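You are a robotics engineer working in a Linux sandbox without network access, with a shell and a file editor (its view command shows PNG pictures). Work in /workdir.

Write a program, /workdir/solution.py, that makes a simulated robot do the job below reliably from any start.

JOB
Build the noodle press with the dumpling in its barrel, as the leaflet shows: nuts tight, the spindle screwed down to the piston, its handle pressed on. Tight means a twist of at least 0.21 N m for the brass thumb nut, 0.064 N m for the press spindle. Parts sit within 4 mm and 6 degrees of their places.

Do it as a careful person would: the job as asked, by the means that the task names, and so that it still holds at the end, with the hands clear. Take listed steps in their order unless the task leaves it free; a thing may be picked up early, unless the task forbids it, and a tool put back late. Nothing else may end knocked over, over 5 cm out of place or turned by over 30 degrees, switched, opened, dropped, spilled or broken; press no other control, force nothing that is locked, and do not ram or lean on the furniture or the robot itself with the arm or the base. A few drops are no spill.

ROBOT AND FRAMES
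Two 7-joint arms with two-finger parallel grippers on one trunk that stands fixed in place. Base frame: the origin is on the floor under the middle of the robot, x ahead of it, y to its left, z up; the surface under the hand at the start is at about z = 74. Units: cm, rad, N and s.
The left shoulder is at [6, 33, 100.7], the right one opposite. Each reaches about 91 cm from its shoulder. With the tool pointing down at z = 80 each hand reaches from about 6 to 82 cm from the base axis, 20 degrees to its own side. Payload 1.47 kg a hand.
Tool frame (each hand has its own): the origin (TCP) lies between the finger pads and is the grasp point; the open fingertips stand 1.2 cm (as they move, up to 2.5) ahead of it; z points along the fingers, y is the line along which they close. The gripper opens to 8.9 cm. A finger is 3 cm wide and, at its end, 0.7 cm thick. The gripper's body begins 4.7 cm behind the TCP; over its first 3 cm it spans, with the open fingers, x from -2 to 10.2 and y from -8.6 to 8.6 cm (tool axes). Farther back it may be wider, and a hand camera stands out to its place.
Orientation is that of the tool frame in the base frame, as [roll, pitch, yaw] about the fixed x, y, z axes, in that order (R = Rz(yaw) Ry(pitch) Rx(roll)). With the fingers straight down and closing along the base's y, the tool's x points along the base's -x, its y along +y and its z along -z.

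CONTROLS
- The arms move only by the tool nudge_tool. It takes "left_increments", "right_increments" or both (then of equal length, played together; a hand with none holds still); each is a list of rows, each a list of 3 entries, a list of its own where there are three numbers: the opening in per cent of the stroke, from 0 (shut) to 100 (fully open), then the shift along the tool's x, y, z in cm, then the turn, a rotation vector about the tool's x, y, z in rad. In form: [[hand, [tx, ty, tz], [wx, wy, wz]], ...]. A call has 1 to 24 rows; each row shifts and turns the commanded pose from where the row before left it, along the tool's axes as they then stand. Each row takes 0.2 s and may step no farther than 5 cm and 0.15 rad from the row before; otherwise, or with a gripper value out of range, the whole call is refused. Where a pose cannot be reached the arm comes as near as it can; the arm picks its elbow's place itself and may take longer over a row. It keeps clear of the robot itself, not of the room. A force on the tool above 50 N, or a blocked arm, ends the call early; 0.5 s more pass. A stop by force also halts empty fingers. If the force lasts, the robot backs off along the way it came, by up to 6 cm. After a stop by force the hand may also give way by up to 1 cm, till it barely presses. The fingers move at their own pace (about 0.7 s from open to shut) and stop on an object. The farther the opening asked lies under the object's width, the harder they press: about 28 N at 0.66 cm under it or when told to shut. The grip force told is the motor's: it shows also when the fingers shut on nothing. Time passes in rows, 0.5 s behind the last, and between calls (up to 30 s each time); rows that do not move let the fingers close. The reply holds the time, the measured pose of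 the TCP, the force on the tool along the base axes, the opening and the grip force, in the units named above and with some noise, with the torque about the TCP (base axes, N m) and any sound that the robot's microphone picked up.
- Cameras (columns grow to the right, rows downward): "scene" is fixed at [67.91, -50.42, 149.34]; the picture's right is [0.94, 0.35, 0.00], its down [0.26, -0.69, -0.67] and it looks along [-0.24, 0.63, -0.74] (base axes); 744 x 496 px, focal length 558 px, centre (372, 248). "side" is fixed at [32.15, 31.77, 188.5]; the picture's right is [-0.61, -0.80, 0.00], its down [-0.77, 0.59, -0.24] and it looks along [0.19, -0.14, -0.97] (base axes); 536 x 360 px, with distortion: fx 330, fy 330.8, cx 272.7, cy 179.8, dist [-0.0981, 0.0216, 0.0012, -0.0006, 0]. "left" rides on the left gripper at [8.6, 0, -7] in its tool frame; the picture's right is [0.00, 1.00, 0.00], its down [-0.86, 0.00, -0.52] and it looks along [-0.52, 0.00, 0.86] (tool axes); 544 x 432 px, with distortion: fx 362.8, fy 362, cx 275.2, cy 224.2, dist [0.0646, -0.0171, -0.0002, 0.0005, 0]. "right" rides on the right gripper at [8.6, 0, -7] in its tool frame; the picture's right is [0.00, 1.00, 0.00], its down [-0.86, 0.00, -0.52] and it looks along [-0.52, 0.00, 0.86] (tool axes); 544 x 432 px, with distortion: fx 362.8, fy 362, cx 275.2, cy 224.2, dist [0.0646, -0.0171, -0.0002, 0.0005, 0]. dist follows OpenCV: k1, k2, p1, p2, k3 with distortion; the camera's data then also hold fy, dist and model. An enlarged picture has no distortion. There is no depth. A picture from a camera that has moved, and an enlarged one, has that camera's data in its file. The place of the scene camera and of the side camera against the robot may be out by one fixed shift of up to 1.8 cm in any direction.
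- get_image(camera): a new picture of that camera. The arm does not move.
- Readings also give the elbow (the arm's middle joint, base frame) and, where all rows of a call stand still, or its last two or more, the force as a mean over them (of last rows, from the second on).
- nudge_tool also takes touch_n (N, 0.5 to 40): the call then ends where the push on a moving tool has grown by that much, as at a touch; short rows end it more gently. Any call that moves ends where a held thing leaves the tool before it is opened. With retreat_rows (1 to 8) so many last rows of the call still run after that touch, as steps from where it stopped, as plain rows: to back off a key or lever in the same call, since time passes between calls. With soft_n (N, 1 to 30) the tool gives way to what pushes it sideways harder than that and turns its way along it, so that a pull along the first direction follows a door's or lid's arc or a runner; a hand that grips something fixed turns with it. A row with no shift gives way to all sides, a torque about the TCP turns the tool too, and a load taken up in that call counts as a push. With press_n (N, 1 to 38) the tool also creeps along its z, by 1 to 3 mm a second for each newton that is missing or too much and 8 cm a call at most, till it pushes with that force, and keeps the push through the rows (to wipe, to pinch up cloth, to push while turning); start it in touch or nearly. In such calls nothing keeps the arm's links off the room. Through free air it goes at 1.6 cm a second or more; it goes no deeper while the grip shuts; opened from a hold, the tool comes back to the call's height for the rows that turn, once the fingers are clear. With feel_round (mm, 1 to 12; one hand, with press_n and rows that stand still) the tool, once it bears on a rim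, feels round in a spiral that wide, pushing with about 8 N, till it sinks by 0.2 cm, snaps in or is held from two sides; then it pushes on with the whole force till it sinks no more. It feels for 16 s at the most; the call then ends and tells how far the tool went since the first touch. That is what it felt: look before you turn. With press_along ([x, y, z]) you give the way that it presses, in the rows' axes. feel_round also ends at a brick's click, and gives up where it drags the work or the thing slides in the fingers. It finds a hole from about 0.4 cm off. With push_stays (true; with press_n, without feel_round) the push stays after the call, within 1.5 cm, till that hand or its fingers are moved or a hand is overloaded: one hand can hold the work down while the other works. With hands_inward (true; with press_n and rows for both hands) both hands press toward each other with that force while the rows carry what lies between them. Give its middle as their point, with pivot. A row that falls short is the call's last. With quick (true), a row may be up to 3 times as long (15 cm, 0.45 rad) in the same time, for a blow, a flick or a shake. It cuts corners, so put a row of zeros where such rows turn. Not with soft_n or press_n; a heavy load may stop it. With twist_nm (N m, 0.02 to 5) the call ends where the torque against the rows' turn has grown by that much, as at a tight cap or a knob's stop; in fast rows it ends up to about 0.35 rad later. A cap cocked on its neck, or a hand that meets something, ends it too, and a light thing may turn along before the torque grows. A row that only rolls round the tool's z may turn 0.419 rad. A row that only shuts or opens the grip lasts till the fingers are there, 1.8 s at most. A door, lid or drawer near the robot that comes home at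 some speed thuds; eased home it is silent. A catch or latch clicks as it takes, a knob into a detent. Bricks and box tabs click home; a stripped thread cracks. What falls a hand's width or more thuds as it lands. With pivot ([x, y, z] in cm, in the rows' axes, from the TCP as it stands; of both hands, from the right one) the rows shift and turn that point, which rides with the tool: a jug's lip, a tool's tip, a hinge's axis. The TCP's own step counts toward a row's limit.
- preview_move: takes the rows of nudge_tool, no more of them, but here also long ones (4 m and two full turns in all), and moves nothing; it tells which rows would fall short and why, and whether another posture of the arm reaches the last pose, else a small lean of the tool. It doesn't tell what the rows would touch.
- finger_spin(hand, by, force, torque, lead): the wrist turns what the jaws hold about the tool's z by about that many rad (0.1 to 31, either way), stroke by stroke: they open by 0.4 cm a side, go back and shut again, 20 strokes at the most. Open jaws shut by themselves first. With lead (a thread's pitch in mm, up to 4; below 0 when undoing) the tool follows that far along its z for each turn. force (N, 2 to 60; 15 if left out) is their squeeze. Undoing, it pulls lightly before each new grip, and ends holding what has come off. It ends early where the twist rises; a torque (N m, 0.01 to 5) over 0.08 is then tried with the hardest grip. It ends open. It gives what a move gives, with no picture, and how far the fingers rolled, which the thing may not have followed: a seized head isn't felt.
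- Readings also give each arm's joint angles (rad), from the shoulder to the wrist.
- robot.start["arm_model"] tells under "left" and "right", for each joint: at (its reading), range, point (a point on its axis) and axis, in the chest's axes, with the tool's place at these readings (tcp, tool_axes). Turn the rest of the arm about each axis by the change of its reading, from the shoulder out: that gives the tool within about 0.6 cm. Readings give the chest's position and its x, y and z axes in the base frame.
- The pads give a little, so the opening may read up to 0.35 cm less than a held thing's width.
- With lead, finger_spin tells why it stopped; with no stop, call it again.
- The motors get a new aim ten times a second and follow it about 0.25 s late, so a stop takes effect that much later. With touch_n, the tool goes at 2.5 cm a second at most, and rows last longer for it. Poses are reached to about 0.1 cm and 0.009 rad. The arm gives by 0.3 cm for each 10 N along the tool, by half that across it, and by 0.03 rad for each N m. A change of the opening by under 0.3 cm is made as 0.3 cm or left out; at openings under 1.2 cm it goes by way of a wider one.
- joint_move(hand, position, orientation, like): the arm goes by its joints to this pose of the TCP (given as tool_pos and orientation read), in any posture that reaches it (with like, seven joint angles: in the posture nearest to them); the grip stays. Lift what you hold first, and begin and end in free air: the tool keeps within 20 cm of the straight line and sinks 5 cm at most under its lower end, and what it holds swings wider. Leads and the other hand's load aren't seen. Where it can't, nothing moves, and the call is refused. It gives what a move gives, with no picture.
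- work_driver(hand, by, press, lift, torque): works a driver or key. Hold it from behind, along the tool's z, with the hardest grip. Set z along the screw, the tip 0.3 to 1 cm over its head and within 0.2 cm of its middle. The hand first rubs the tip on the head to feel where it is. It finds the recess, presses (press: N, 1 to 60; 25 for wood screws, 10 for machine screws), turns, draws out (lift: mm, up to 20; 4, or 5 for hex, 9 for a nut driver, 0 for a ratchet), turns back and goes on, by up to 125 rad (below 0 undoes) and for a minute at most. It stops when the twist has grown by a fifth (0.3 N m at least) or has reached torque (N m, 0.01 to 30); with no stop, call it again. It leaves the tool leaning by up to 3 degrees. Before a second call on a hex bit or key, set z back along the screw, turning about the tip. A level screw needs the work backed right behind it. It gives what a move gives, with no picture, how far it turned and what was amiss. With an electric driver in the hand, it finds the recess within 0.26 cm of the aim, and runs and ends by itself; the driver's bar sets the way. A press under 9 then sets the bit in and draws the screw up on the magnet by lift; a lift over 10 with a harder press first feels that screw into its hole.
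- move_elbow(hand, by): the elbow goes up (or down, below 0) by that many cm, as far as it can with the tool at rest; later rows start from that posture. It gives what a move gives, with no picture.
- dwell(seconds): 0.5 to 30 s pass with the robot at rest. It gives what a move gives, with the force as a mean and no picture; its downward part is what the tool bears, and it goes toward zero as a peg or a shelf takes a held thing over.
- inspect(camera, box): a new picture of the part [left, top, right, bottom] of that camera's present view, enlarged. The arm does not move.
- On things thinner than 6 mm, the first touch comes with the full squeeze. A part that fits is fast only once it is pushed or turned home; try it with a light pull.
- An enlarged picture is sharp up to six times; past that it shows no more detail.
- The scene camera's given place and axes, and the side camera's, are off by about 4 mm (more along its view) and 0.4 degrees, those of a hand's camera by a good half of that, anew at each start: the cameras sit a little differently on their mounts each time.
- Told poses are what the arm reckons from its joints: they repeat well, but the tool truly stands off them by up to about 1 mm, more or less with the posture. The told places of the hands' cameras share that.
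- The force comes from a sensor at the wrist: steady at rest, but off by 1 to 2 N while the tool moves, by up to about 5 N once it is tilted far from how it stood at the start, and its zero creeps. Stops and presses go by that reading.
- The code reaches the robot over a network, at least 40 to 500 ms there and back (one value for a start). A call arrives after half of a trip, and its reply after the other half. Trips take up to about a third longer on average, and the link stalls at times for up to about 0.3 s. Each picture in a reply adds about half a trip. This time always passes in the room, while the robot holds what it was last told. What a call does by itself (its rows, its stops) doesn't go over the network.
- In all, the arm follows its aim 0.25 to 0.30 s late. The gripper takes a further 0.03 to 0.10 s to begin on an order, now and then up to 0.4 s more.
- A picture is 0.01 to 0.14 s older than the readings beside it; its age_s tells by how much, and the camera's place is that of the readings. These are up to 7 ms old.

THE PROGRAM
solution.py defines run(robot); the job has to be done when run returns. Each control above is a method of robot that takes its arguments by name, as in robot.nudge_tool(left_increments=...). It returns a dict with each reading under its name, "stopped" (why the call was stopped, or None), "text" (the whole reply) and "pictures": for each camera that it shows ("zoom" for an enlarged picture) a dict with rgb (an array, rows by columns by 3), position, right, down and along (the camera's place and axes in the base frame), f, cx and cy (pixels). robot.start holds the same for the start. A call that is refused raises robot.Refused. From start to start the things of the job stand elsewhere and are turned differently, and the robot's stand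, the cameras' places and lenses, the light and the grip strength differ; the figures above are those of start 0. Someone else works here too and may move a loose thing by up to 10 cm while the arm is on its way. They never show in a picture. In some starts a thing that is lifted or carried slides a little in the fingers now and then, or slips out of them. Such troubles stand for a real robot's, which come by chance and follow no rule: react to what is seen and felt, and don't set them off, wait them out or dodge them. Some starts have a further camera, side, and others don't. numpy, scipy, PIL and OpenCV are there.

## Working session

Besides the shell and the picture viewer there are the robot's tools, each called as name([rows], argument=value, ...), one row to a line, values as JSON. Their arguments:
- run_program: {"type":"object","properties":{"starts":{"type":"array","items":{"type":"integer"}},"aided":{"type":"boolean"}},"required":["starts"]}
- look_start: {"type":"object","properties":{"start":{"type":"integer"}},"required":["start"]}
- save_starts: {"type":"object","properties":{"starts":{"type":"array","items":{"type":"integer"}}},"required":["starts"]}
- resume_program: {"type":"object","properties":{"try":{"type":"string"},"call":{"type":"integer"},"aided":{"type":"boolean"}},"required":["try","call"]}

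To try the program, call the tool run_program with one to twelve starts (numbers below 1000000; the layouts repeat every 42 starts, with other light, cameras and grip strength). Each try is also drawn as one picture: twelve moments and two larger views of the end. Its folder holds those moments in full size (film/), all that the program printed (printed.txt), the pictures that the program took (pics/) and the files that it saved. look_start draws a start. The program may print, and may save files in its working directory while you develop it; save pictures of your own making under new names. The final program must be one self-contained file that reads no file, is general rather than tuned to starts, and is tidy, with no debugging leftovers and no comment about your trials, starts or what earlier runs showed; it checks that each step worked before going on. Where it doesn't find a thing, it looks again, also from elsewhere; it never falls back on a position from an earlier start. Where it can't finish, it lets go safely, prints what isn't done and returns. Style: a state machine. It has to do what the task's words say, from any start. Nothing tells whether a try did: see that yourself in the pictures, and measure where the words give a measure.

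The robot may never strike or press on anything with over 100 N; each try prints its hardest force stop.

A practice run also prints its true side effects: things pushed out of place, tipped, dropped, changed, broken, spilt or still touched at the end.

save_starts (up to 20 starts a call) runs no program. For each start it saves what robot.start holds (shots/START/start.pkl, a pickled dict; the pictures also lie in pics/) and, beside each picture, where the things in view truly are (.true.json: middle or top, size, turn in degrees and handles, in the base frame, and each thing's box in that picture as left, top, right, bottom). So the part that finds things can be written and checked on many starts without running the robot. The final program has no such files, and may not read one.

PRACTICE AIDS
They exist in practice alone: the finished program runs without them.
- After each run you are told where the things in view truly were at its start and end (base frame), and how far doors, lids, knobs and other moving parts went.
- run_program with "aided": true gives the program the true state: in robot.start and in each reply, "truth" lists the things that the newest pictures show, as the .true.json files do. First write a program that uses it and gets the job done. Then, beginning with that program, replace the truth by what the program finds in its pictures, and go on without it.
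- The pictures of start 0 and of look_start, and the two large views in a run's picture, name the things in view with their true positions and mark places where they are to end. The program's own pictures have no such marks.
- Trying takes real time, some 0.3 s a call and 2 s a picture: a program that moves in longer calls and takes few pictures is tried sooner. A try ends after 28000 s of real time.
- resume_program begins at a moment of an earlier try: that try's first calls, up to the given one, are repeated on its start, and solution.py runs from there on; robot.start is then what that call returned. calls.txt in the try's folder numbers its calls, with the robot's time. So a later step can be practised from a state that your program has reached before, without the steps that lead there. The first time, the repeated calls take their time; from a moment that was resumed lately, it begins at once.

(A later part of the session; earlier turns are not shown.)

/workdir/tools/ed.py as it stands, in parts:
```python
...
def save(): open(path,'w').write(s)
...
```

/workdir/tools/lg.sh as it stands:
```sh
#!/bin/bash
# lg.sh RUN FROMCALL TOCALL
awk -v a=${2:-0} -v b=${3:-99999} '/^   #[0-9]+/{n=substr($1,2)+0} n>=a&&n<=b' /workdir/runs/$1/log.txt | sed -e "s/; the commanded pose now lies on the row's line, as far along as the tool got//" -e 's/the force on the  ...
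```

run_program(starts=[144,145,146,147,148,149,150,151,152,153,154,155])

```text
start 144: the program ran to its end; ended at 1241 s after 628 calls; force stops 0; side effects: none; picture: runs/063_start144/film.png
truly, at the start (base frame, cm): cast iron press foot middle [61.2, 20.0, 75.6], turned -90.0 degrees; catch dish middle [49.9, 39.3, 75.2], turned -90.0 degrees; three-cornered plate middle [51.3, 59.8, 74.8], turned -90.0 degrees; three-armed yoke middle [66.8, 59.8, 75.4], turned -90.0 degrees; press leg middle [72.2, 1.5, 84.4], turned -90.0 degrees; brass sleeve middle [62.7, 1.5, 79.1], turned -90.0 degrees; press leg middle [72.2, -6.0, 84.4], turned -90.0 degrees; brass sleeve middle [62.7, -6.0, 79.1], turned -90.0 degrees; press leg middle [72.2, -13.5, 84.4], turned -90.0 degrees; brass sleeve middle [62.7, -13.5, 79.1], turned -90.0 degrees; holed die cup middle [60.9, 38.3, 75.6], turned -90.0 degrees; press barrel middle [62.7, -23.0, 77.5], turned -90.0 degrees; rice dumpling middle [48.7, -23.0, 76.1], turned -90.0 degrees; press piston middle [54.2, -13.5, 77.0], turned -90.0 degrees; brass thumb nut middle [47.2, 1.5, 75.1], turned -90.0 degrees; brass thumb nut middle [47.2, -6.0, 75.1], turned -90.0 degrees
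truly, at the end (base frame, cm): cast iron press foot middle [61.2, 20.0, 75.6], turned -90.0 degrees; catch dish middle [61.2, 20.1, 76.2], turned -73.0 degrees; three-cornered plate middle [63.0, 20.0, 83.6], turned -90.0 degrees; three-armed yoke middle [63.0, 20.1, 94.5], turned -90.0 degrees; press leg middle [68.4, 20.0, 85.4], turned -92.0 degrees; brass sleeve middle [68.4, 20.1, 88.7], turned -29.0 degrees; press leg middle [57.6, 26.3, 85.4], turned 28.0 degrees; brass sleeve middle [57.6, 26.3, 88.7], turned -59.0 degrees; press leg middle [57.6, 13.8, 85.4], turned -32.0 degrees; brass sleeve middle [57.6, 13.8, 88.7], turned -89.0 degrees; holed die cup middle [61.2, 20.1, 84.4], turned 150.0 degrees; press barrel middle [61.3, 20.1, 86.7], turned -135.0 degrees; rice dumpling middle [61.1, 20.3, 85.3], turned -87.0 degrees; press piston middle [61.4, 20.1, 89.6], turned -45.0 degrees; brass thumb nut middle [68.4, 20.0, 95.0], turned -111.0 degrees; brass thumb nut middle [57.6, 26.3, 95.0], turned -113.0 degrees
  long seat cup (call 149)
  long seat barrel (call 186)
  long seat handle (call 622)
The noodle press is built.
clock 1241.3 calls 628 left to do 0

start 145: the program ran to its end; ended at 1318 s after 624 calls; force stops 0; side effects: none; picture: runs/063_start145/film.png
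truly, at the start (base frame, cm): cast iron press foot middle [45.4, 24.6, 75.6], turned -90.0 degrees; catch dish middle [35.7, 45.0, 75.2], turned -90.0 degrees; three-cornered plate middle [37.0, 65.5, 74.8], turned -90.0 degrees; three-armed yoke middle [52.5, 65.5, 75.4], turned -90.0 degrees; press leg middle [57.2, 6.5, 84.4], turned -90.0 degrees; brass sleeve middle [47.7, 6.5, 79.1], turned -90.0 degrees; press leg middle [57.2, -1.0, 84.4], turned -90.0 degrees; brass sleeve middle [47.7, -1.0, 79.1], turned -90.0 degrees; press leg middle [57.2, -8.5, 84.4], turned -90.0 degrees; brass sleeve middle [47.7, -8.5, 79.1], turned -90.0 degrees; holed die cup middle [46.7, 44.0, 75.6], turned -90.0 degrees; press barrel middle [47.7, -18.0, 77.5], turned -90.0 degrees; rice dumpling middle [33.7, -18.0, 76.1], turned -90.0 degrees; press piston middle [39.2, -8.5, 77.0], turned -90.0 degrees; brass thumb nut middle [32.2, 6.5, 75.1], turned -90.0 degrees; brass thumb nut middle [32.2, -1.0, 75.1], turned -90.0 degrees
truly, at the end (base frame, cm): cast iron press foot middle [45.4, 24.6, 75.6], turned -90.0 degrees; catch dish middle [45.4, 24.5, 76.2], turned -76.0 degrees; three-cornered plate middle [47.2, 24.6, 83.6], turned -91.0 degrees; three-armed yoke middle [47.2, 24.5, 94.5], turned -91.0 degrees; press leg middle [52.6, 24.5, 85.4], turned -2.0 degrees; brass sleeve middle [52.6, 24.5, 88.7], turned -58.0 degrees; press leg middle [41.9, 30.8, 85.4], turned -62.0 degrees; brass sleeve middle [41.9, 30.8, 88.7], turned -44.0 degrees; press leg middle [41.8, 18.4, 85.4], turned -33.0 degrees; brass sleeve middle [41.8, 18.3, 88.7], turned -60.0 degrees; holed die cup middle [45.4, 24.6, 84.4], turned 134.0 degrees; press barrel middle [45.5, 24.6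, 86.7], turned -106.0 degrees; rice dumpling middle [45.5, 24.4, 85.3], turned -86.0 degrees; press piston middle [45.5, 24.6, 89.6], turned -46.0 degrees; brass thumb nut middle [52.6, 24.5, 95.0], turned -112.0 degrees; brass thumb nut middle [41.9, 30.8, 95.0], turned -110.0 degrees
  long seat barrel (call 175)
The noodle press is built.
clock 1318.1 calls 624 left to do 0

start 146: the program ran to its end; ended at 1404 s after 663 calls; force stops 0; side effects: none; picture: runs/063_start146/film.png
truly, at the start (base frame, cm): cast iron press foot middle [48.7, 20.3, 75.6], turned -88.0 degrees; catch dish middle [40.7, 40.0, 75.2], turned -90.0 degrees; three-cornered plate middle [42.0, 60.5, 74.8], turned -90.0 degrees; three-armed yoke middle [57.5, 60.5, 75.4], turned -90.0 degrees; press leg middle [62.2, 1.5, 84.4], turned -90.0 degrees; brass sleeve middle [52.7, 1.5, 79.1], turned -90.0 degrees; press leg middle [62.2, -6.0, 84.4], turned -90.0 degrees; brass sleeve middle [52.7, -6.0, 79.1], turned -90.0 degrees; press leg middle [62.2, -13.5, 84.4], turned -90.0 degrees; brass sleeve middle [52.7, -13.5, 79.1], turned -90.0 degrees; holed die cup middle [51.7, 39.0, 75.6], turned -90.0 degrees; press barrel middle [52.7, -23.0, 77.5], turned -90.0 degrees; rice dumpling middle [38.7, -23.0, 76.1], turned -90.0 degrees; press piston middle [44.2, -13.5, 77.0], turned -90.0 degrees; brass thumb nut middle [37.2, 1.5, 75.1], turned -90.0 degrees; brass thumb nut middle [37.2, -6.0, 75.1], turned -90.0 degrees
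truly, at the end (base frame, cm): cast iron press foot middle [48.8, 20.3, 75.6], turned -88.0 degrees; catch dish middle [48.8, 20.3, 76.2], turned -73.0 degrees; three-cornered plate middle [50.6, 20.4, 83.6], turned -88.0 degrees; three-armed yoke middle [50.5, 20.3, 94.5], turned -88.0 degrees; press leg middle [56.0, 20.5, 85.4], turned -90.0 degrees; brass sleeve middle [44.9, 26.4, 88.7], turned -57.0 degrees; press leg middle [44.9, 26.4, 85.4], turned -60.0 degrees; brass sleeve middle [56.0, 20.6, 88.7], turned -57.0 degrees; press leg middle [45.4, 13.9, 85.4], turned -30.0 degrees; brass sleeve middle [45.4, 13.9, 88.7], turned -71.0 degrees; holed die cup middle [48.8, 20.3, 84.4], turned 152.0 degrees; press barrel middle [48.9, 20.3, 86.7], turned -104.0 degrees; rice dumpling middle [48.8, 20.4, 85.3], turned -80.0 degrees; press piston middle [49.0, 20.3, 89.6], turned -43.0 degrees; brass thumb nut middle [44.9, 26.4, 95.0], turned -122.0 degrees; brass thumb nut middle [56.0, 20.5, 95.0], turned -108.0 degrees
  (call 88, CHECK)
leg: it is not in its place
  long seat barrel (call 210)
  long seat sleeve (call 275)
The noodle press is built.
clock 1404.1 calls 663 left to do 0

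start 147: the program ran to its end; ended at 1440 s after 704 calls; force stops 0; side effects: none; picture: runs/063_start147/film.png
truly, at the start (base frame, cm): cast iron press foot middle [51.2, 15.0, 75.6], turned -90.0 degrees; catch dish middle [41.3, 34.8, 75.2], turned -89.0 degrees; three-cornered plate middle [42.3, 55.4, 74.8], turned -89.0 degrees; three-armed yoke middle [57.8, 55.5, 75.4], turned -89.0 degrees; press leg middle [62.2, -3.5, 84.4], turned -90.0 degrees; brass sleeve middle [52.7, -3.5, 79.1], turned -90.0 degrees; press leg middle [62.2, -11.0, 84.4], turned -90.0 degrees; brass sleeve middle [52.7, -11.0, 79.1], turned -90.0 degrees; press leg middle [62.2, -18.5, 84.4], turned -90.0 degrees; brass sleeve middle [52.7, -18.5, 79.1], turned -90.0 degrees; holed die cup middle [52.3, 34.0, 75.6], turned -89.0 degrees; press barrel middle [52.7, -28.0, 77.5], turned -90.0 degrees; rice dumpling middle [38.7, -28.0, 76.1], turned -90.0 degrees; press piston middle [44.2, -18.5, 77.0], turned -90.0 degrees; brass thumb nut middle [37.2, -3.5, 75.1], turned -90.0 degrees; brass thumb nut middle [37.2, -11.0, 75.1], turned -90.0 degrees
truly, at the end (base frame, cm): cast iron press foot middle [51.1, 15.0, 75.6], turned -90.0 degrees; catch dish middle [51.3, 15.1, 76.2], turned -90.0 degrees; three-cornered plate middle [52.9, 15.0, 83.6], turned -90.0 degrees; three-armed yoke middle [52.9, 15.0, 94.5], turned -90.0 degrees; press leg middle [58.3, 15.0, 85.4], turned -92.0 degrees; brass sleeve middle [58.4, 14.9, 88.7], turned -60.0 degrees; press leg middle [47.6, 21.2, 85.4], turned -152.0 degrees; brass sleeve middle [47.6, 21.2, 88.7], turned -54.0 degrees; press leg middle [47.5, 8.8, 85.4], turned -32.0 degrees; brass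 sleeve middle [47.6, 8.8, 88.7], turned -61.0 degrees; holed die cup middle [51.2, 15.0, 84.4], turned 151.0 degrees; press barrel middle [51.2, 14.9, 86.7], turned -61.0 degrees; rice dumpling middle [51.3, 14.9, 85.3], turned -140.0 degrees; press piston middle [51.3, 14.9, 89.6], turned -45.0 degrees; brass thumb nut middle [58.3, 15.0, 95.0], turned -114.0 degrees; brass thumb nut middle [47.6, 21.2, 95.0], turned -171.0 degrees
  long seat cup (call 152)
  long seat barrel (call 179)
  (call 194, GRASP)
dumpling: the left hand fell short: stopped in row 4 (left hand): the held thing left the tool; the commanded pose is now the measured one
  (call 197, ALIGN)
dumpling: it is not in the fingers
  (call 670, GRASP)
handle: it is not in the fingers
The noodle press is built.
clock 1440.2 calls 704 left to do 0

start 148: the program ran to its end; ended at 1208 s after 626 calls; force stops 0; side effects: none; picture: runs/063_start148/film.png
truly, at the start (base frame, cm): cast iron press foot middle [56.2, 15.0, 75.6], turned -90.0 degrees; catch dish middle [45.5, 36.4, 75.2], turned -90.0 degrees; three-cornered plate middle [46.6, 56.9, 74.8], turned -90.0 degrees; three-armed yoke middle [62.1, 57.0, 75.4], turned -90.0 degrees; press leg middle [67.2, -3.5, 84.4], turned -90.0 degrees; brass sleeve middle [57.7, -3.5, 79.1], turned -90.0 degrees; press leg middle [67.2, -11.0, 84.4], turned -90.0 degrees; brass sleeve middle [57.7, -11.0, 79.1], turned -90.0 degrees; press leg middle [67.2, -18.5, 84.4], turned -90.0 degrees; brass sleeve middle [57.7, -18.5, 79.1], turned -90.0 degrees; holed die cup middle [56.5, 35.4, 75.6], turned -90.0 degrees; press barrel middle [57.7, -28.0, 77.5], turned -90.0 degrees; rice dumpling middle [43.7, -28.0,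 76.1], turned -90.0 degrees; press piston middle [49.2, -18.5, 77.0], turned -90.0 degrees; brass thumb nut middle [42.2, -3.5, 75.1], turned -90.0 degrees; brass thumb nut middle [42.2, -11.0, 75.1], turned -90.0 degrees
truly, at the end (base frame, cm): cast iron press foot middle [56.2, 15.0, 75.6], turned -90.0 degrees; catch dish middle [56.2, 15.0, 76.2], turned -75.0 degrees; three-cornered plate middle [58.0, 15.1, 83.6], turned -90.0 degrees; three-armed yoke middle [58.0, 15.0, 94.5], turned -90.0 degrees; press leg middle [63.4, 15.0, 85.4], turned -92.0 degrees; brass sleeve middle [63.4, 15.0, 88.7], turned -60.0 degrees; press leg middle [52.6, 21.3, 85.4], turned 28.0 degrees; brass sleeve middle [52.7, 21.2, 88.7], turned -60.0 degrees; press leg middle [52.6, 8.8, 85.4], turned -32.0 degrees; brass sleeve middle [52.6, 8.9, 88.7], turned -62.0 degrees; holed die cup middle [56.2, 15.1, 84.4], turned 150.0 degrees; press barrel middle [56.3, 15.2, 86.7], turned 30.0 degrees; rice dumpling middle [56.4, 15.3, 85.3], turned -143.0 degrees; press piston middle [56.3, 15.1, 89.6], turned -45.0 degrees; brass thumb nut middle [63.4, 15.0, 95.0], turned -112.0 degrees; brass thumb nut middle [52.6, 21.3, 95.0], turned -128.0 degrees
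  long seat cup (call 148)
  long seat spindle (call 557)
  long seat handle (call 621)
The noodle press is built.
clock 1208.2 calls 626 left to do 0

start 149: the program ran to its end; ended at 1604 s after 693 calls; force stops 0; side effects: none; picture: runs/063_start149/film.png
truly, at the start (base frame, cm): cast iron press foot middle [61.3, 15.2, 75.6], turned -91.0 degrees; catch dish middle [51.5, 35.0, 75.2], turned -88.0 degrees; three-cornered plate middle [52.0, 55.5, 74.8], turned -88.0 degrees; three-armed yoke middle [67.4, 56.1, 75.4], turned -88.0 degrees; press leg middle [71.3, -3.3, 84.4], turned -87.0 degrees; brass sleeve middle [61.8, -3.8, 79.1], turned -87.0 degrees; press leg middle [71.7, -10.8, 84.4], turned -87.0 degrees; brass sleeve middle [62.3, -11.3, 79.1], turned -87.0 degrees; press leg middle [72.2, -18.3, 84.4], turned -87.0 degrees; brass sleeve middle [62.7, -18.8, 79.1], turned -87.0 degrees; holed die cup middle [62.5, 34.4, 75.6], turned -88.0 degrees; press barrel middle [63.2, -28.3, 77.5], turned -87.0 degrees; rice dumpling middle [49.2, -29.1, 76.1], turned -87.0 degrees; press piston middle [54.2, -19.3, 77.0], turned -87.0 degrees; brass thumb nut middle [46.4, -4.7, 75.1], turned -87.0 degrees; brass thumb nut middle [46.8, -12.2, 75.1], turned -87.0 degrees
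truly, at the end (base frame, cm): cast iron press foot middle [61.3, 16.3, 75.6], turned -93.0 degrees; catch dish middle [61.2, 16.3, 76.2], turned -76.0 degrees; three-cornered plate middle [63.2, 16.2, 83.6], turned -93.0 degrees; three-armed yoke middle [63.1, 16.2, 94.5], turned -93.0 degrees; press leg middle [68.5, 16.0, 85.4], turned -95.0 degrees; brass sleeve middle [68.6, 15.9, 88.7], turned -30.0 degrees; press leg middle [58.1, 22.7, 85.4], turned 25.0 degrees; brass sleeve middle [58.1, 22.7, 88.7], turned -87.0 degrees; press leg middle [57.4, 10.3, 85.4], turned -35.0 degrees; brass sleeve middle [57.5, 10.3, 88.7], turned 4.0 degrees; holed die cup middle [61.5, 16.3, 84.4], turned -91.0 degrees; press barrel middle [61.5, 16.3, 86.7], turned 150.0 degrees; rice dumpling middle [61.5, 16.4, 85.3], turned -94.0 degrees; press piston middle [61.5, 16.3, 89.6], turned -120.0 degrees; brass thumb nut middle [68.5, 16.0, 95.0], turned -112.0 degrees; brass thumb nut middle [58.1, 22.7, 95.0], turned -173.0 degrees
  (call 57, ALIGN)
leg: the left hand fell short: stopped in row 20 (left hand): the force on the tool changed by as much as was asked; the commanded pose now lies on the row's line, as far along as the tool got
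  long seat leg (call 117)
  (call 148, FIND_PRESS)
leg: the press has been moved
The noodle press is built.
clock 1603.4 calls 693 left to do 0

start 150: the program ran to its end; ended at 1592 s after 693 calls; force stops 0; side effects: none; picture: runs/063_start150/film.png
truly, at the start (base frame, cm): cast iron press foot middle [60.4, 20.5, 75.6], turned -90.0 degrees; catch dish middle [50.5, 40.8, 75.2], turned -89.0 degrees; three-cornered plate middle [51.4, 61.3, 74.8], turned -89.0 degrees; three-armed yoke middle [66.8, 61.6, 75.4], turned -89.0 degrees; press leg middle [72.2, 1.5, 84.4], turned -90.0 degrees; brass sleeve middle [62.7, 1.5, 79.1], turned -90.0 degrees; press leg middle [72.2, -6.0, 84.4], turned -90.0 degrees; brass sleeve middle [62.7, -6.0, 79.1], turned -90.0 degrees; press leg middle [72.2, -13.5, 84.4], turned -90.0 degrees; brass sleeve middle [62.7, -13.5, 79.1], turned -90.0 degrees; holed die cup middle [61.5, 40.0, 75.6], turned -89.0 degrees; press barrel middle [62.7, -23.0, 77.5], turned -90.0 degrees; rice dumpling middle [48.7, -23.0, 76.1], turned -90.0 degrees; press piston middle [54.2, -13.5, 77.0], turned -90.0 degrees; brass thumb nut middle [47.2, 1.5, 75.1], turned -90.0 degrees; brass thumb nut middle [47.2, -6.0, 75.1], turned -90.0 degrees
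truly, at the end (base frame, cm): cast iron press foot middle [60.4, 20.4, 75.6], turned -90.0 degrees; catch dish middle [60.4, 20.4, 76.2], turned -76.0 degrees; three-cornered plate middle [62.2, 20.4, 83.6], turned -90.0 degrees; three-armed yoke middle [62.2, 20.5, 94.5], turned -90.0 degrees; press leg middle [67.6, 20.4, 85.4], turned -92.0 degrees; brass sleeve middle [67.6, 20.5, 88.7], turned -31.0 degrees; press leg middle [56.8, 26.7, 85.4], turned 28.0 degrees; brass sleeve middle [56.8, 26.7, 88.7], turned -39.0 degrees; press leg middle [56.8, 14.2, 85.4], turned -32.0 degrees; brass sleeve middle [56.8, 14.2, 88.7], turned -29.0 degrees; holed die cup middle [60.5, 20.4, 84.4], turned 152.0 degrees; press barrel middle [60.5, 20.3, 86.7], turned 164.0 degrees; rice dumpling middle [60.4, 20.4, 85.3], turned -80.0 degrees; press piston middle [60.6, 20.3, 89.6], turned -45.0 degrees; brass thumb nut middle [67.6, 20.4, 95.0], turned -111.0 degrees; brass thumb nut middle [56.8, 26.7, 95.0], turned -113.0 degrees
  (call 117, ALIGN)
plate: the left hand fell short: stopped in row 5 (left hand): the held thing left the tool; the commanded pose is now the measured one
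  (call 137, GRASP)
plate: it is not in the fingers
  (call 231, GRASP)
dumpling: the left hand fell short: stopped in row 1 (left hand): the held thing left the tool; the commanded pose is now the measured one
  long seat sleeve (call 300)
  (call 332, GRASP)
yoke: it is not in the fingers
The noodle press is built.
clock 1592.3 calls 693 left to do 0

start 151: the program ran to its end; ended at 1739 s after 767 calls; force stops 0; side effects: none; picture: runs/063_start151/film.png
truly, at the start (base frame, cm): cast iron press foot middle [66.2, 10.0, 75.6], turned -90.0 degrees; catch dish middle [56.3, 32.2, 75.2], turned -88.0 degrees; three-cornered plate middle [56.9, 52.7, 74.8], turned -88.0 degrees; three-armed yoke middle [72.4, 53.3, 75.4], turned -88.0 degrees; press leg middle [77.2, -8.5, 84.4], turned -90.0 degrees; brass sleeve middle [67.7, -8.5, 79.1], turned -90.0 degrees; press leg middle [77.2, -16.0, 84.4], turned -90.0 degrees; brass sleeve middle [67.7, -16.0, 79.1], turned -90.0 degrees; press leg middle [77.2, -23.5, 84.4], turned -90.0 degrees; brass sleeve middle [67.7, -23.5, 79.1], turned -90.0 degrees; holed die cup middle [67.3, 31.6, 75.6], turned -88.0 degrees; press barrel middle [67.7, -33.0, 77.5], turned -90.0 degrees; rice dumpling middle [53.7, -33.0, 76.1], turned -90.0 degrees; press piston middle [59.2, -23.5, 77.0], turned -90.0 degrees; brass thumb nut middle [52.2, -8.5, 75.1], turned -90.0 degrees; brass thumb nut middle [52.2, -16.0, 75.1], turned -90.0 degrees
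truly, at the end (base frame, cm): cast iron press foot middle [66.2, 10.0, 75.6], turned -90.0 degrees; catch dish middle [66.3, 10.0, 76.2], turned -86.0 degrees; three-cornered plate middle [65.4, 8.5, 83.6], turned 150.0 degrees; three-armed yoke middle [68.0, 10.0, 94.5], turned -90.0 degrees; press leg middle [73.4, 10.0, 85.4], turned -2.0 degrees; brass sleeve middle [73.5, 10.0, 88.7], turned -76.0 degrees; press leg middle [62.7, 16.3, 85.4], turned -62.0 degrees; brass sleeve middle [62.7, 16.3, 88.7], turned 16.0 degrees; press leg middle [62.6, 3.8, 85.4], turned -32.0 degrees; brass sleeve middle [62.6, 3.8, 88.7], turned -119.0 degrees; holed die cup middle [66.3, 10.0, 84.4], turned -89.0 degrees; press barrel middle [66.3, 9.9, 86.7], turned -120.0 degrees; rice dumpling middle [66.4, 10.0, 85.3], turned 47.0 degrees; press piston middle [66.4, 10.0, 89.6], turned 15.0 degrees; brass thumb nut middle [73.4, 10.0, 95.0], turned -134.0 degrees; brass thumb nut middle [62.7, 16.3, 95.0], turned -170.0 degrees
  long seat plate (call 126)
  (call 191, REACH)
dumpling: it is not where it was
  long seat nut (call 577)
The noodle press is built.
clock 1738.7 calls 767 left to do 0

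start 152: the program ran to its end; ended at 1402 s after 647 calls; force stops 0; side effects: none; picture: runs/063_start152/film.png
truly, at the start (base frame, cm): cast iron press foot middle [51.2, 25.0, 75.6], turned -90.0 degrees; catch dish middle [40.0, 46.4, 75.2], turned -90.0 degrees; three-cornered plate middle [41.4, 66.9, 74.8], turned -90.0 degrees; three-armed yoke middle [56.9, 66.8, 75.4], turned -90.0 degrees; press leg middle [62.2, 6.5, 84.4], turned -90.0 degrees; brass sleeve middle [52.7, 6.5, 79.1], turned -90.0 degrees; press leg middle [62.2, -1.0, 84.4], turned -90.0 degrees; brass sleeve middle [52.7, -1.0, 79.1], turned -90.0 degrees; press leg middle [62.2, -8.5, 84.4], turned -90.0 degrees; brass sleeve middle [52.7, -8.5, 79.1], turned -90.0 degrees; holed die cup middle [51.0, 45.3, 75.6], turned -90.0 degrees; press barrel middle [52.7, -18.0, 77.5], turned -90.0 degrees; rice dumpling middle [38.7, -18.0, 76.1], turned -90.0 degrees; press piston middle [44.2, -8.5, 77.0], turned -90.0 degrees; brass thumb nut middle [37.2, 6.5, 75.1], turned -90.0 degrees; brass thumb nut middle [37.2, -1.0, 75.1], turned -90.0 degrees
truly, at the end (base frame, cm): cast iron press foot middle [51.2, 25.0, 75.6], turned -90.0 degrees; catch dish middle [51.3, 25.1, 76.2], turned -73.0 degrees; three-cornered plate middle [53.0, 25.1, 83.6], turned -90.0 degrees; three-armed yoke middle [53.0, 25.0, 94.5], turned -90.0 degrees; press leg middle [58.4, 25.0, 85.4], turned -2.0 degrees; brass sleeve middle [58.4, 25.0, 88.7], turned -59.0 degrees; press leg middle [47.6, 31.3, 85.4], turned -62.0 degrees; brass sleeve middle [47.7, 31.2, 88.7], turned -44.0 degrees; press leg middle [47.6, 18.8, 85.4], turned -122.0 degrees; brass sleeve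 middle [47.6, 18.7, 88.7], turned -58.0 degrees; holed die cup middle [51.2, 25.1, 84.4], turned 134.0 degrees; press barrel middle [51.3, 25.1, 86.7], turned -104.0 degrees; rice dumpling middle [51.0, 25.2, 85.3], turned -87.0 degrees; press piston middle [51.4, 25.2, 89.6], turned -45.0 degrees; brass thumb nut middle [58.4, 25.0, 95.0], turned -128.0 degrees; brass thumb nut middle [47.6, 31.3, 95.0], turned -109.0 degrees
  (call 132, REACH)
cup: it is not where it was
  long seat barrel (call 185)
  long seat sleeve (call 267)
  long seat spindle (call 562)
  long seat handle (call 631)
The noodle press is built.
clock 1401.7 calls 647 left to do 0

start 153: the program ran to its end; ended at 1539 s after 646 calls; force stops 0; side effects: none; picture: runs/063_start153/film.png
truly, at the start (base frame, cm): cast iron press foot middle [61.2, 15.0, 75.6], turned -90.0 degrees; catch dish middle [50.5, 35.6, 75.2], turned -88.0 degrees; three-cornered plate middle [51.2, 56.2, 74.8], turned -88.0 degrees; three-armed yoke middle [66.7, 56.6, 75.4], turned -88.0 degrees; press leg middle [72.2, -3.5, 84.4], turned -90.0 degrees; brass sleeve middle [62.7, -3.5, 79.1], turned -90.0 degrees; press leg middle [72.2, -11.0, 84.4], turned -90.0 degrees; brass sleeve middle [62.7, -11.0, 79.1], turned -90.0 degrees; press leg middle [72.2, -18.5, 84.4], turned -90.0 degrees; brass sleeve middle [62.7, -18.5, 79.1], turned -90.0 degrees; holed die cup middle [61.5, 34.9, 75.6], turned -88.0 degrees; press barrel middle [62.7, -28.0, 77.5], turned -90.0 degrees; rice dumpling middle [48.7, -28.0, 76.1], turned -90.0 degrees; press piston middle [54.2, -18.5, 77.0], turned -90.0 degrees; brass thumb nut middle [47.2, -3.5, 75.1], turned -90.0 degrees; brass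 thumb nut middle [47.2, -11.0, 75.1], turned -90.0 degrees
truly, at the end (base frame, cm): cast iron press foot middle [61.2, 15.0, 75.6], turned -90.0 degrees; catch dish middle [61.2, 15.0, 76.2], turned -75.0 degrees; three-cornered plate middle [63.0, 15.0, 83.6], turned -90.0 degrees; three-armed yoke middle [63.0, 15.1, 94.5], turned -90.0 degrees; press leg middle [68.4, 15.0, 85.4], turned -92.0 degrees; brass sleeve middle [68.4, 15.1, 88.7], turned -30.0 degrees; press leg middle [57.6, 21.3, 85.4], turned 28.0 degrees; brass sleeve middle [57.6, 21.3, 88.7], turned -89.0 degrees; press leg middle [57.6, 8.8, 85.4], turned -32.0 degrees; brass sleeve middle [57.6, 8.8, 88.7], turned 1.0 degrees; holed die cup middle [61.3, 15.0, 84.4], turned -124.0 degrees; press barrel middle [61.3, 15.0, 86.7], turned 14.0 degrees; rice dumpling middle [61.3, 14.8, 85.3], turned -105.0 degrees; press piston middle [61.4, 15.0, 89.6], turned -135.0 degrees; brass thumb nut middle [68.4, 15.0, 95.0], turned -111.0 degrees; brass thumb nut middle [57.6, 21.3, 95.0], turned -125.0 degrees
  (call 136, REACH)
cup: it is not where it was
  long seat handle (call 641)
The noodle press is built.
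clock 1538.8 calls 646 left to do 0

start 154: the program ran to its end; ended at 1368 s after 621 calls; force stops 0; side effects: none; picture: runs/063_start154/film.png
truly, at the start (base frame, cm): cast iron press foot middle [46.2, 15.0, 75.6], turned -90.0 degrees; catch dish middle [36.0, 34.5, 75.2], turned -90.0 degrees; three-cornered plate middle [37.2, 55.0, 74.8], turned -90.0 degrees; three-armed yoke middle [52.7, 55.1, 75.4], turned -90.0 degrees; press leg middle [57.2, -3.5, 84.4], turned -90.0 degrees; brass sleeve middle [47.7, -3.5, 79.1], turned -90.0 degrees; press leg middle [57.2, -11.0, 84.4], turned -90.0 degrees; brass sleeve middle [47.7, -11.0, 79.1], turned -90.0 degrees; press leg middle [57.2, -18.5, 84.4], turned -90.0 degrees; brass sleeve middle [47.7, -18.5, 79.1], turned -90.0 degrees; holed die cup middle [47.0, 33.6, 75.6], turned -90.0 degrees; press barrel middle [47.7, -28.0, 77.5], turned -90.0 degrees; rice dumpling middle [33.7, -28.0, 76.1], turned -90.0 degrees; press piston middle [39.2, -18.5, 77.0], turned -90.0 degrees; brass thumb nut middle [32.2, -3.5, 75.1], turned -90.0 degrees; brass thumb nut middle [32.2, -11.0, 75.1], turned -90.0 degrees
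truly, at the end (base frame, cm): cast iron press foot middle [46.2, 15.0, 75.6], turned -90.0 degrees; catch dish middle [46.2, 15.0, 76.2], turned -90.0 degrees; three-cornered plate middle [48.0, 15.0, 83.6], turned -90.0 degrees; three-armed yoke middle [48.0, 15.0, 94.5], turned -90.0 degrees; press leg middle [53.4, 15.0, 85.4], turned -92.0 degrees; brass sleeve middle [53.4, 15.1, 88.7], turned -60.0 degrees; press leg middle [42.6, 21.3, 85.4], turned -62.0 degrees; brass sleeve middle [42.7, 21.3, 88.7], turned -60.0 degrees; press leg middle [42.6, 8.8, 85.4], turned -32.0 degrees; brass sleeve middle [42.6, 8.8, 88.7], turned -74.0 degrees; holed die cup middle [46.3, 15.0, 84.4], turned 151.0 degrees; press barrel middle [46.3, 15.1, 86.7], turned -60.0 degrees; rice dumpling middle [46.3, 15.1, 85.3], turned -81.0 degrees; press piston middle [46.4, 15.1, 89.6], turned -45.0 degrees; brass thumb nut middle [53.4, 15.0, 95.0], turned -111.0 degrees; brass thumb nut middle [42.6, 21.3, 95.0], turned -174.0 degrees
  long seat piston (call 214)
  long seat handle (call 616)
The noodle press is built.
clock 1368.3 calls 621 left to do 0

start 155: the program ran to its end; ended at 1189 s after 613 calls; force stops 0; side effects: none; picture: runs/063_start155/film.png
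truly, at the start (base frame, cm): cast iron press foot middle [56.2, 10.0, 75.6], turned -90.0 degrees; catch dish middle [45.4, 30.2, 75.2], turned -90.0 degrees; three-cornered plate middle [46.6, 50.7, 74.8], turned -90.0 degrees; three-armed yoke middle [62.1, 50.8, 75.4], turned -90.0 degrees; press leg middle [67.2, -8.5, 84.4], turned -90.0 degrees; brass sleeve middle [57.7, -8.5, 79.1], turned -90.0 degrees; press leg middle [67.2, -16.0, 84.4], turned -90.0 degrees; brass sleeve middle [57.7, -16.0, 79.1], turned -90.0 degrees; press leg middle [67.2, -23.5, 84.4], turned -90.0 degrees; brass sleeve middle [57.7, -23.5, 79.1], turned -90.0 degrees; holed die cup middle [56.4, 29.3, 75.6], turned -90.0 degrees; press barrel middle [57.7, -33.0, 77.5], turned -90.0 degrees; rice dumpling middle [43.7, -33.0, 76.1], turned -90.0 degrees; press piston middle [49.2, -23.5, 77.0], turned -90.0 degrees; brass thumb nut middle [42.2, -8.5, 75.1], turned -90.0 degrees; brass thumb nut middle [42.2, -16.0, 75.1], turned -90.0 degrees
truly, at the end (base frame, cm): cast iron press foot middle [56.2, 10.0, 75.6], turned -90.0 degrees; catch dish middle [56.2, 10.0, 76.2], turned -88.0 degrees; three-cornered plate middle [58.0, 10.0, 83.6], turned -90.0 degrees; three-armed yoke middle [58.0, 10.1, 94.5], turned -90.0 degrees; press leg middle [63.4, 10.0, 85.4], turned -2.0 degrees; brass sleeve middle [63.4, 10.1, 88.7], turned -57.0 degrees; press leg middle [52.6, 16.3, 85.4], turned 28.0 degrees; brass sleeve middle [52.5, 16.3, 88.7], turned -29.0 degrees; press leg middle [52.6, 3.8, 85.4], turned -32.0 degrees; brass sleeve middle [52.6, 3.8, 88.7], turned -61.0 degrees; holed die cup middle [56.3, 10.0, 84.4], turned -93.0 degrees; press barrel middle [56.3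, 10.1, 86.7], turned 1.0 degrees; rice dumpling middle [56.2, 10.1, 85.3], turned -132.0 degrees; press piston middle [56.3, 10.2, 89.6], turned -119.0 degrees; brass thumb nut middle [63.4, 10.0, 95.0], turned -110.0 degrees; brass thumb nut middle [52.6, 16.3, 95.0], turned -179.0 degrees
  (call 182, ALIGN)
dumpling: the right hand fell short: stopped in row 8 (right hand): the held thing left the tool; the commanded pose is now the measured one
The noodle press is built.
clock 1188.5 calls 613 left to do 0
```

```bash
cd /workdir && ls runs/063_start144/film | tail -4 && python3 - <<'EOF'
import glob
from PIL import Image, ImageDraw
ims=[]
for d in sorted(glob.glob('runs/063_start*')):
    im=Image.open(d+'/film.png').convert('RGB'); w,h=im.size
    c=im.crop((0,600,640,h)).resize((480,300)); ImageDraw.Draw(c).text((4,4),d[-3:],fill=(255,255,255)); ims.append(c)
M=Image.new('RGB',(480*4,300*3))
for k,i in enumerate(ims): M.paste(i,(k%4*480,k//4*300))
M.save('/tmp/o.png')
EOF
for d in runs/063_start*; do echo -n "$d: "; awk '/^SCREW/{k=$2} /^(CHOOSE|PRESS|FINISH)/{if(k!=""){printf "%s %s; ",k,m}; k="";m=0} k!=""&&/nudge/{ if (match($0,/ t\[[^]]*\]/)){s=substr($0,RSTART+3,RLENGTH-4); n=split(s,a," "); if(a[n]+0>m) m=a[n]+0}}' $d/log.txt; grep -c snap $d/log.txt; done
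```

```text
08_780s.png
09_917s.png
10_1073s.png
11_1241s.png
runs/063_start144: nut 0.29; nut 0.39; nut 0.31; spindle 0.43; 1
runs/063_start145: nut 0.28; nut 0.31; nut 0.4; spindle 0.37; 1
runs/063_start146: nut 0.29; nut 0.32; nut 0.38; spindle 0.23; 1
runs/063_start147: nut 0.41; nut 0.34; nut 0.32; spindle 0.43; 1
runs/063_start148: nut 0.3; nut 0.36; nut 0.41; spindle 0.41; 1
runs/063_start149: nut 0.39; nut 0.37; nut 0.35; spindle 0.15; 1
runs/063_start150: nut 0.33; nut 0.41; nut 0.42; spindle 0.46; 1
runs/063_start151: nut 0.36; nut 0.35; nut 0.27; spindle 0.56; 1
runs/063_start152: nut 0.36; nut 0.34; nut 0.37; spindle 0.29; 1
runs/063_start153: nut 0.32; nut 0.27; nut 0.27; spindle 0.44; 1
runs/063_start154: nut 0.28; nut 0.29; nut 0.43; spindle 0.28; 1
runs/063_start155: nut 0.31; nut 0.37; nut 0.27; spindle 0.41; 1
```

View /tmp/o.png

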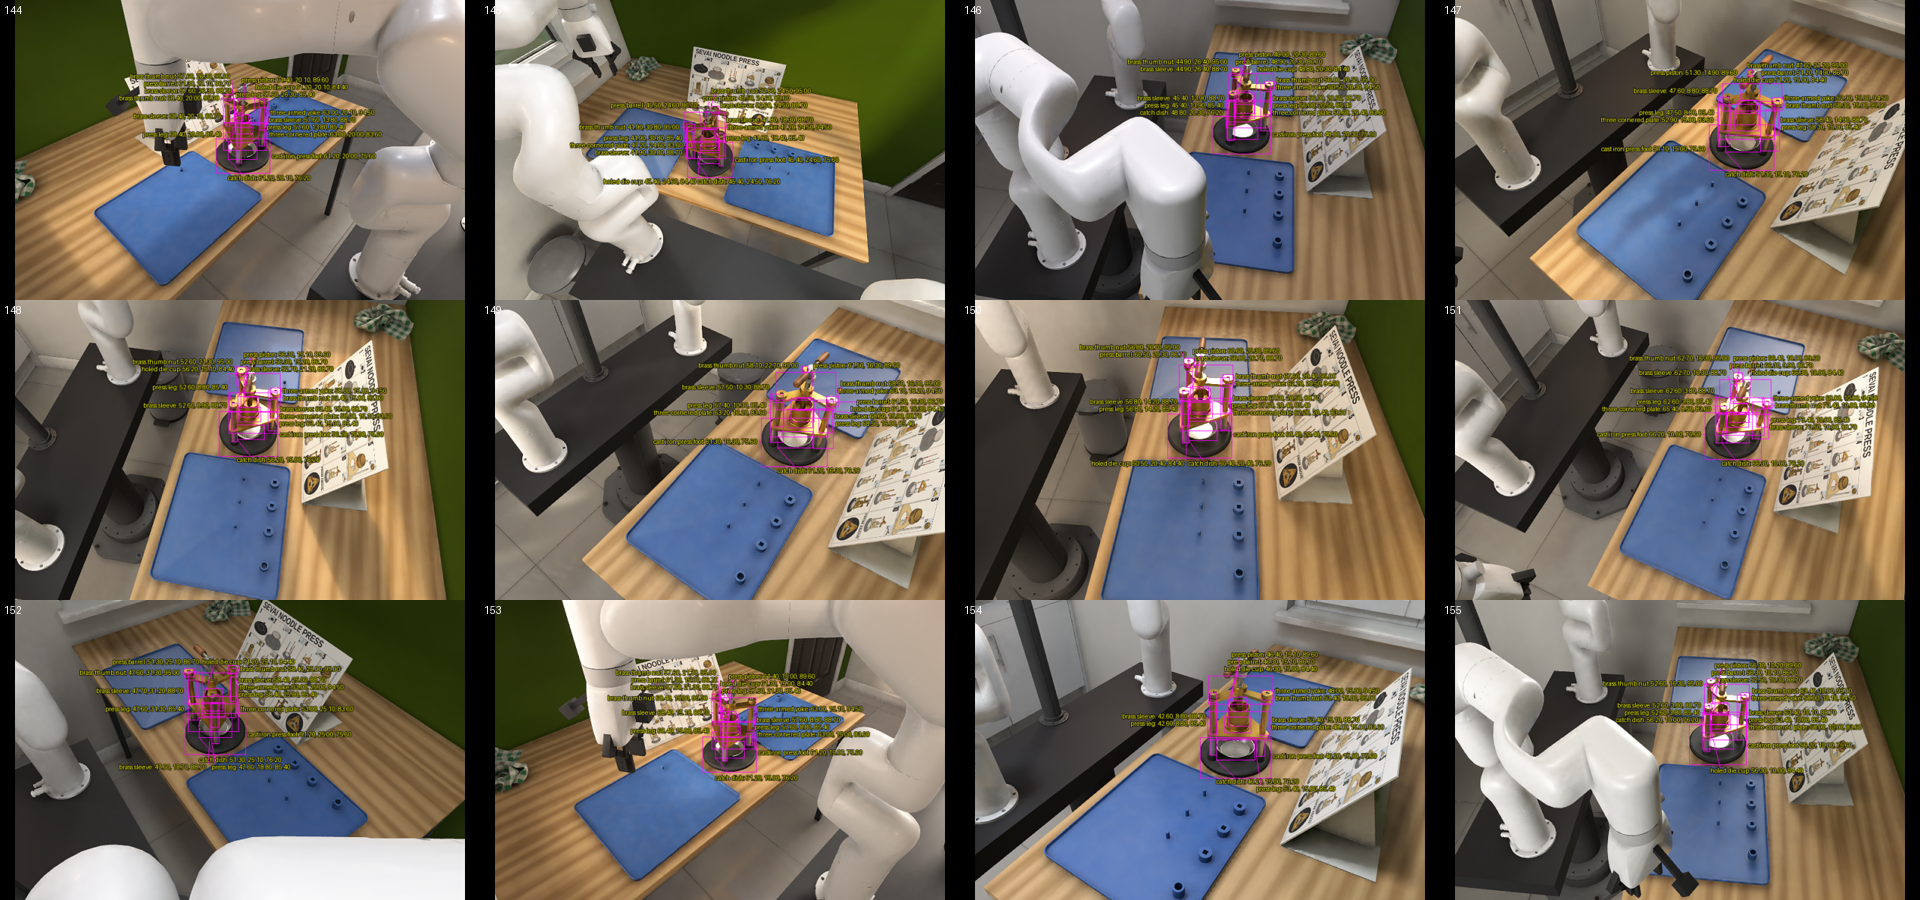

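```bash
cd /workdir && cat > tools/ends.py <<'EOF'
import glob,sys,os
from PIL import Image, ImageDraw
ims=[]
for d in sorted(glob.glob(f'/workdir/runs/{sys.argv[1]}_start*')):
    F=sorted([f for f in glob.glob(d+'/pics/*.png')],key=lambda f:int(os.path.basename(f).split('_')[0]))
    c=Image.open(F[-1]).convert('RGB').resize((480,381)); ImageDraw.Draw(c).text((4,4),d.split('start')[1],fill=(255,0,0)); ims.append(c)
M=Image.new('RGB',(480*4,381*3))
for k,i in enumerate(ims): M.paste(i,(k%4*480,k//4*381))
M.save('/tmp/o.png')
EOF
python3 tools/ends.py 063; bash tools/lg.sh 063_start149 108 150 | cut -c1-190 | head -70
```

```text
 #108 [320.9] L nudge 22 {press_n: 2.5} p[67.95 15.08 95.74] f[-0.2 0.1 0.3] t[0. 0.02 -0.01] w0.81 g28.0 q[0.25 1.91 -0.19] 
 #109 [324.7] L nudge 13 {touch_n: 7} p[68.51 15.27 96.08] f[-0.1 0. -1.3] t[0.01 -0.02 0.] w0.81 g27.5 q[0.59 1.11 -1.66] 
 #110 [327.2] L nudge 15 {touch_n: 5} p[68.52 15.32 95.74] f[-0.1 0.1 0.5] t[0. -0.02 0.01] w0.81 g27.6 q[0.59 1.12 -1.66] stopped in row 8 : TOUCH
 #111 [332.4] L nudge 22 {press_n: 2.5} p[68.57 15.25 95.74] f[-0.1 0.6 1.9] t[-0.01 -0.01 0.02] w0.81 g27.9 q[0.59 0.93 -1.75] 
 #112 [334.8] L nudge 6 {touch_n: 7} p[68.18 15.28 96.07] f[0. 0.1 -1.1] t[0.01 -0.01 0.] w0.81 g27.6 q[0.56 1.48 -1.4] 
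 #113 [337.8] L nudge 15 {touch_n: 5} p[68.32 15.33 95.51] f[-0.1 0.4 0.6] t[-0.01 -0.05 0.02] w0.81 g27.8 q[0.56 1.48 -1.4] stopped in row 11 : TOUCH
 #114 [343.0] L nudge 22 {press_n: 2.5} p[68.31 15.32 95.02] f[0.2 0.3 -1.5] t[-0.03 -0.03 0.] w0.81 g28.0 q[0.58 1.38 -1.51] 
 #115 [344.1] L nudge 1 {touch_n: 10} p[68.32 15.32 94.64] f[0.2 0.2 -1.4] t[-0.02 -0.03 0.01] w0.81 g27.7 q[0.58 1.39 -1.51] 
 #116 [347.1] L nudge 15 {touch_n: 4} p[68.34 15.36 94.06] f[0. 0.2 0.5] t[-0.06 -0.02 0.01] w0.81 g27.9 q[0.57 1.4 -1.52] stopped in row 11 : TOUCH
 #117 [349.1] L nudge 6 p[68.33 15.44 94.05] f[0.8 0.2 3.8] t[0.02 -0.08 0.] w0.81 g27.5 q[0.57 1.44 -1.49] 
 gap 0.09
RELEASE leg call 117 t 349 
 #118 [352.4] L nudge 6 p[68.17 19.67 101.38] f[0. 0. -0.1] t[-0.02 0. -0.01] w5.53 g0.1 q[0.57 1.31 -1.49] 
CHECK leg call 118 t 352 
 #120 [354.8] L nudge 5 p[68.82 18.46 109.46] f[0.1 0.2 0.] t[-0.03 0.02 -0.01] w5.53 g0.1 q[0.57 0.72 -1.45] 
 track foot+ d[0.02 -0.01 -0.] r[0. 0. 0.11] -> [61.22 15.09 74.] yaw -0.6 like 0.64
 track leg d[0.01 0.11 -0.02] r[0.57 -0.12 -0.] -> [68.43 15.12 75.48] yaw -0.6 like 0.79
CHOOSE leg call 121 t 355 
REACH leg call 121 t 355 right lean 30 facing 315->315 
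 #122 [357.8] R nudge 1 p[43.99 -58.97 110.05] f[-0.1 0.6 0.2] t[-0.09 -0.02 0.01] w5.49 g0.1 q[-0.4 1.72 0.02] 
 #123 [363.3] L nudge 23 p[43.8 58.99 110.02] f[0. 0.1 0.3] t[-0.01 0. -0.01] w5.53 g0.0 q[0.18 1.72 -0.01] 
 #124 [367.6] R nudge 17 p[68.23 -7.49 101.5] f[0.1 0.3 0.1] t[-0.03 0.02 0.] w5.49 g0.1 q[0.15 1.22 1.47] 
 track leg d[-0.09 -0.01 0.] r[0. 0. 0.] -> [71.72 -10.79 74.5] yaw 3.1 like 0.77
 #126 [369.6] R nudge 3 p[68.11 -7.59 98.72] f[0. 0.4 0.2] t[-0.04 0. 0.] w5.49 g0.0 q[0.14 1.29 1.51] 
 track leg d[-0.02 0.01 0.] r[0. 0. 0.] -> [71.7 -10.79 74.5] yaw 3.1 like 0.73
GRASP leg call 127 t 370 
 #128 [374.8] R nudge 19 {touch_n: 7} p[71.38 -10.45 91.23] f[0. 0.7 0.3] t[-0.07 0. -0.02] w5.49 g0.0 q[0.11 1.33 1.51] 
 #129 [376.3] R nudge 1 p[71.37 -10.45 91.19] f[0. 0.3 0.2] t[-0.05 0.02 0.] w0.75 g28.1 q[0.11 1.33 1.51] 
 #130 [378.1] R nudge 5 p[71.28 -10.44 94.7] f[0. 0.7 -1.5] t[-0.07 0.03 -0.02] w0.75 g27.6 q[0.11 1.29 1.47] 
ALIGN leg call 130 t 378 
 #131 [382.6] R nudge 18 p[60.62 20.17 99.22] f[-0.2 0.4 -1.5] t[-0.06 0. -0.02] w0.75 g28.0 q[0.81 1.04 -0.42] 
 track leg d[0.03 0.15 0.05] r[0.18 0.04 -0.] -> [60.78 20.68 82.58] yaw 119.2 like 0.52
 track foot+ d[0.05 0.13 -0.] r[0. 0. 0.05] -> [61.27 15.22 74.] yaw -0.6 like 0.58
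 #133 [388.9] R nudge 22 {touch_n: 7} p[57.56 20.83 94.78] f[-0.2 0.5 -1.5] t[-0.07 0. -0.02] w0.75 g28.3 q[0.8 1.28 -0.37] 
 track leg d[-0.01 0.05 0.01] r[0.2 0.12 -0.] -> [57.64 21.5 78.15] yaw 119.6 like 0.55
SEAT leg call 134 t 389 
 #135 [391.0] R nudge 3 {touch_n: 7} p[57.6 20.89 94.38] f[-0.2 0.6 -1.4] t[-0.1 0. -0.02] w0.75 g27.7 q[0.8 1.28 -0.37] 
 #136 [395.0] R nudge 16 {touch_n: 5} p[57.61 20.83 92.81] f[-0.2 0.6 -1.3] t[-0.12 -0.01 -0.03] w0.75 g27.6 q[0.79 1.3 -0.37] 
 #137 [397.8] R nudge 15 {touch_n: 4} p[57.64 20.82 92.37] f[-0.1 0.7 0.2] t[-0.01 -0.05 -0.03] w0.75 g27.9 q[0.78 1.31 -0.38] stopped in row 10 : TOUCH
 #138 [399.9] R nudge 6 p[57.69 20.78 92.37] f[-0.2 0.9 2.8] t[-0.03 0.06 -0.01] w0.81 g28.5 q[0.81 1.3 -0.43] 
 gap 0.24
RELEASE leg call 138 t 400 
 #139 [403.1] R nudge 6 p[56.54 16.61 99.73] f[-0.5 0.4 0.2] t[-0.05 -0.03 -0.03] w5.53 g0.1 q[0.9 1.42 -0.46] 
CHECK leg call 139 t 403 
 #141 [405.4] R nudge 5 p[60.23 16.4 109.6] f[-0.3 0.4 0.1] t[-0.07 -0.02 -0.03] w5.53 g0.0 q[0.87 0.76 -0.65] 
 track foot+ d[0.17 1.12 -0.] r[0. 0. -1.99] -> [61.44 16.34 74.] yaw -2.5 like 0.38
 jump foot [0.17 1.12 -0.] in CHECK (call 142)
FIND_PRESS leg call 142 t 405 
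 #143 [409.4] R nudge 9 p[54.41 9.95 110.51] f[-0.2 0.1 0.1] t[-0.03 0.02 -0.02] w5.53 g0.0 q[0.87 1.82 0.14] 
 #145 [411.9] R nudge 6 p[58.39 7.31 110.49] f[-0.1 0.3 -0.1] t[-0.04 0.01 -0.02] w5.53 g0.1 q[1.08 1.62 -0.7] 
 #147 [415.3] R nudge 10 p[52.16 14.46 110.52] f[-0.6 0.4 0.3] t[-0.05 0. -0.03] w5.53 g0.1 q[0.59 1.56 1.11] 
 track foot+ d[-0.06 0.03 -0.] r[0. 0. -0.47] -> [61.38 16.37 74.] yaw -3.0 like 0.56
 track foot+ d[0. -0. -0.] r[0. 0. 0.] -> [61.38 16.37 74.] yaw -3.0 like 0.56
 track foot+ d[0. 0. -0.] r[0. 0. 0.] -> [61.38 16.37 74.] yaw -3.0 like 0.56
TROUBLE the press has been moved
RECOVER leg call 148 t 415 
CHECK leg call 148 t 415 
 #150 [422.8] R nudge 8 p[58.2 18.63 109.6] f[-0.5 0.2 0.1] t[-0.04 -0.04 -0.04] w5.53 g0.0 q[0.74 1.1 0.24] 
```

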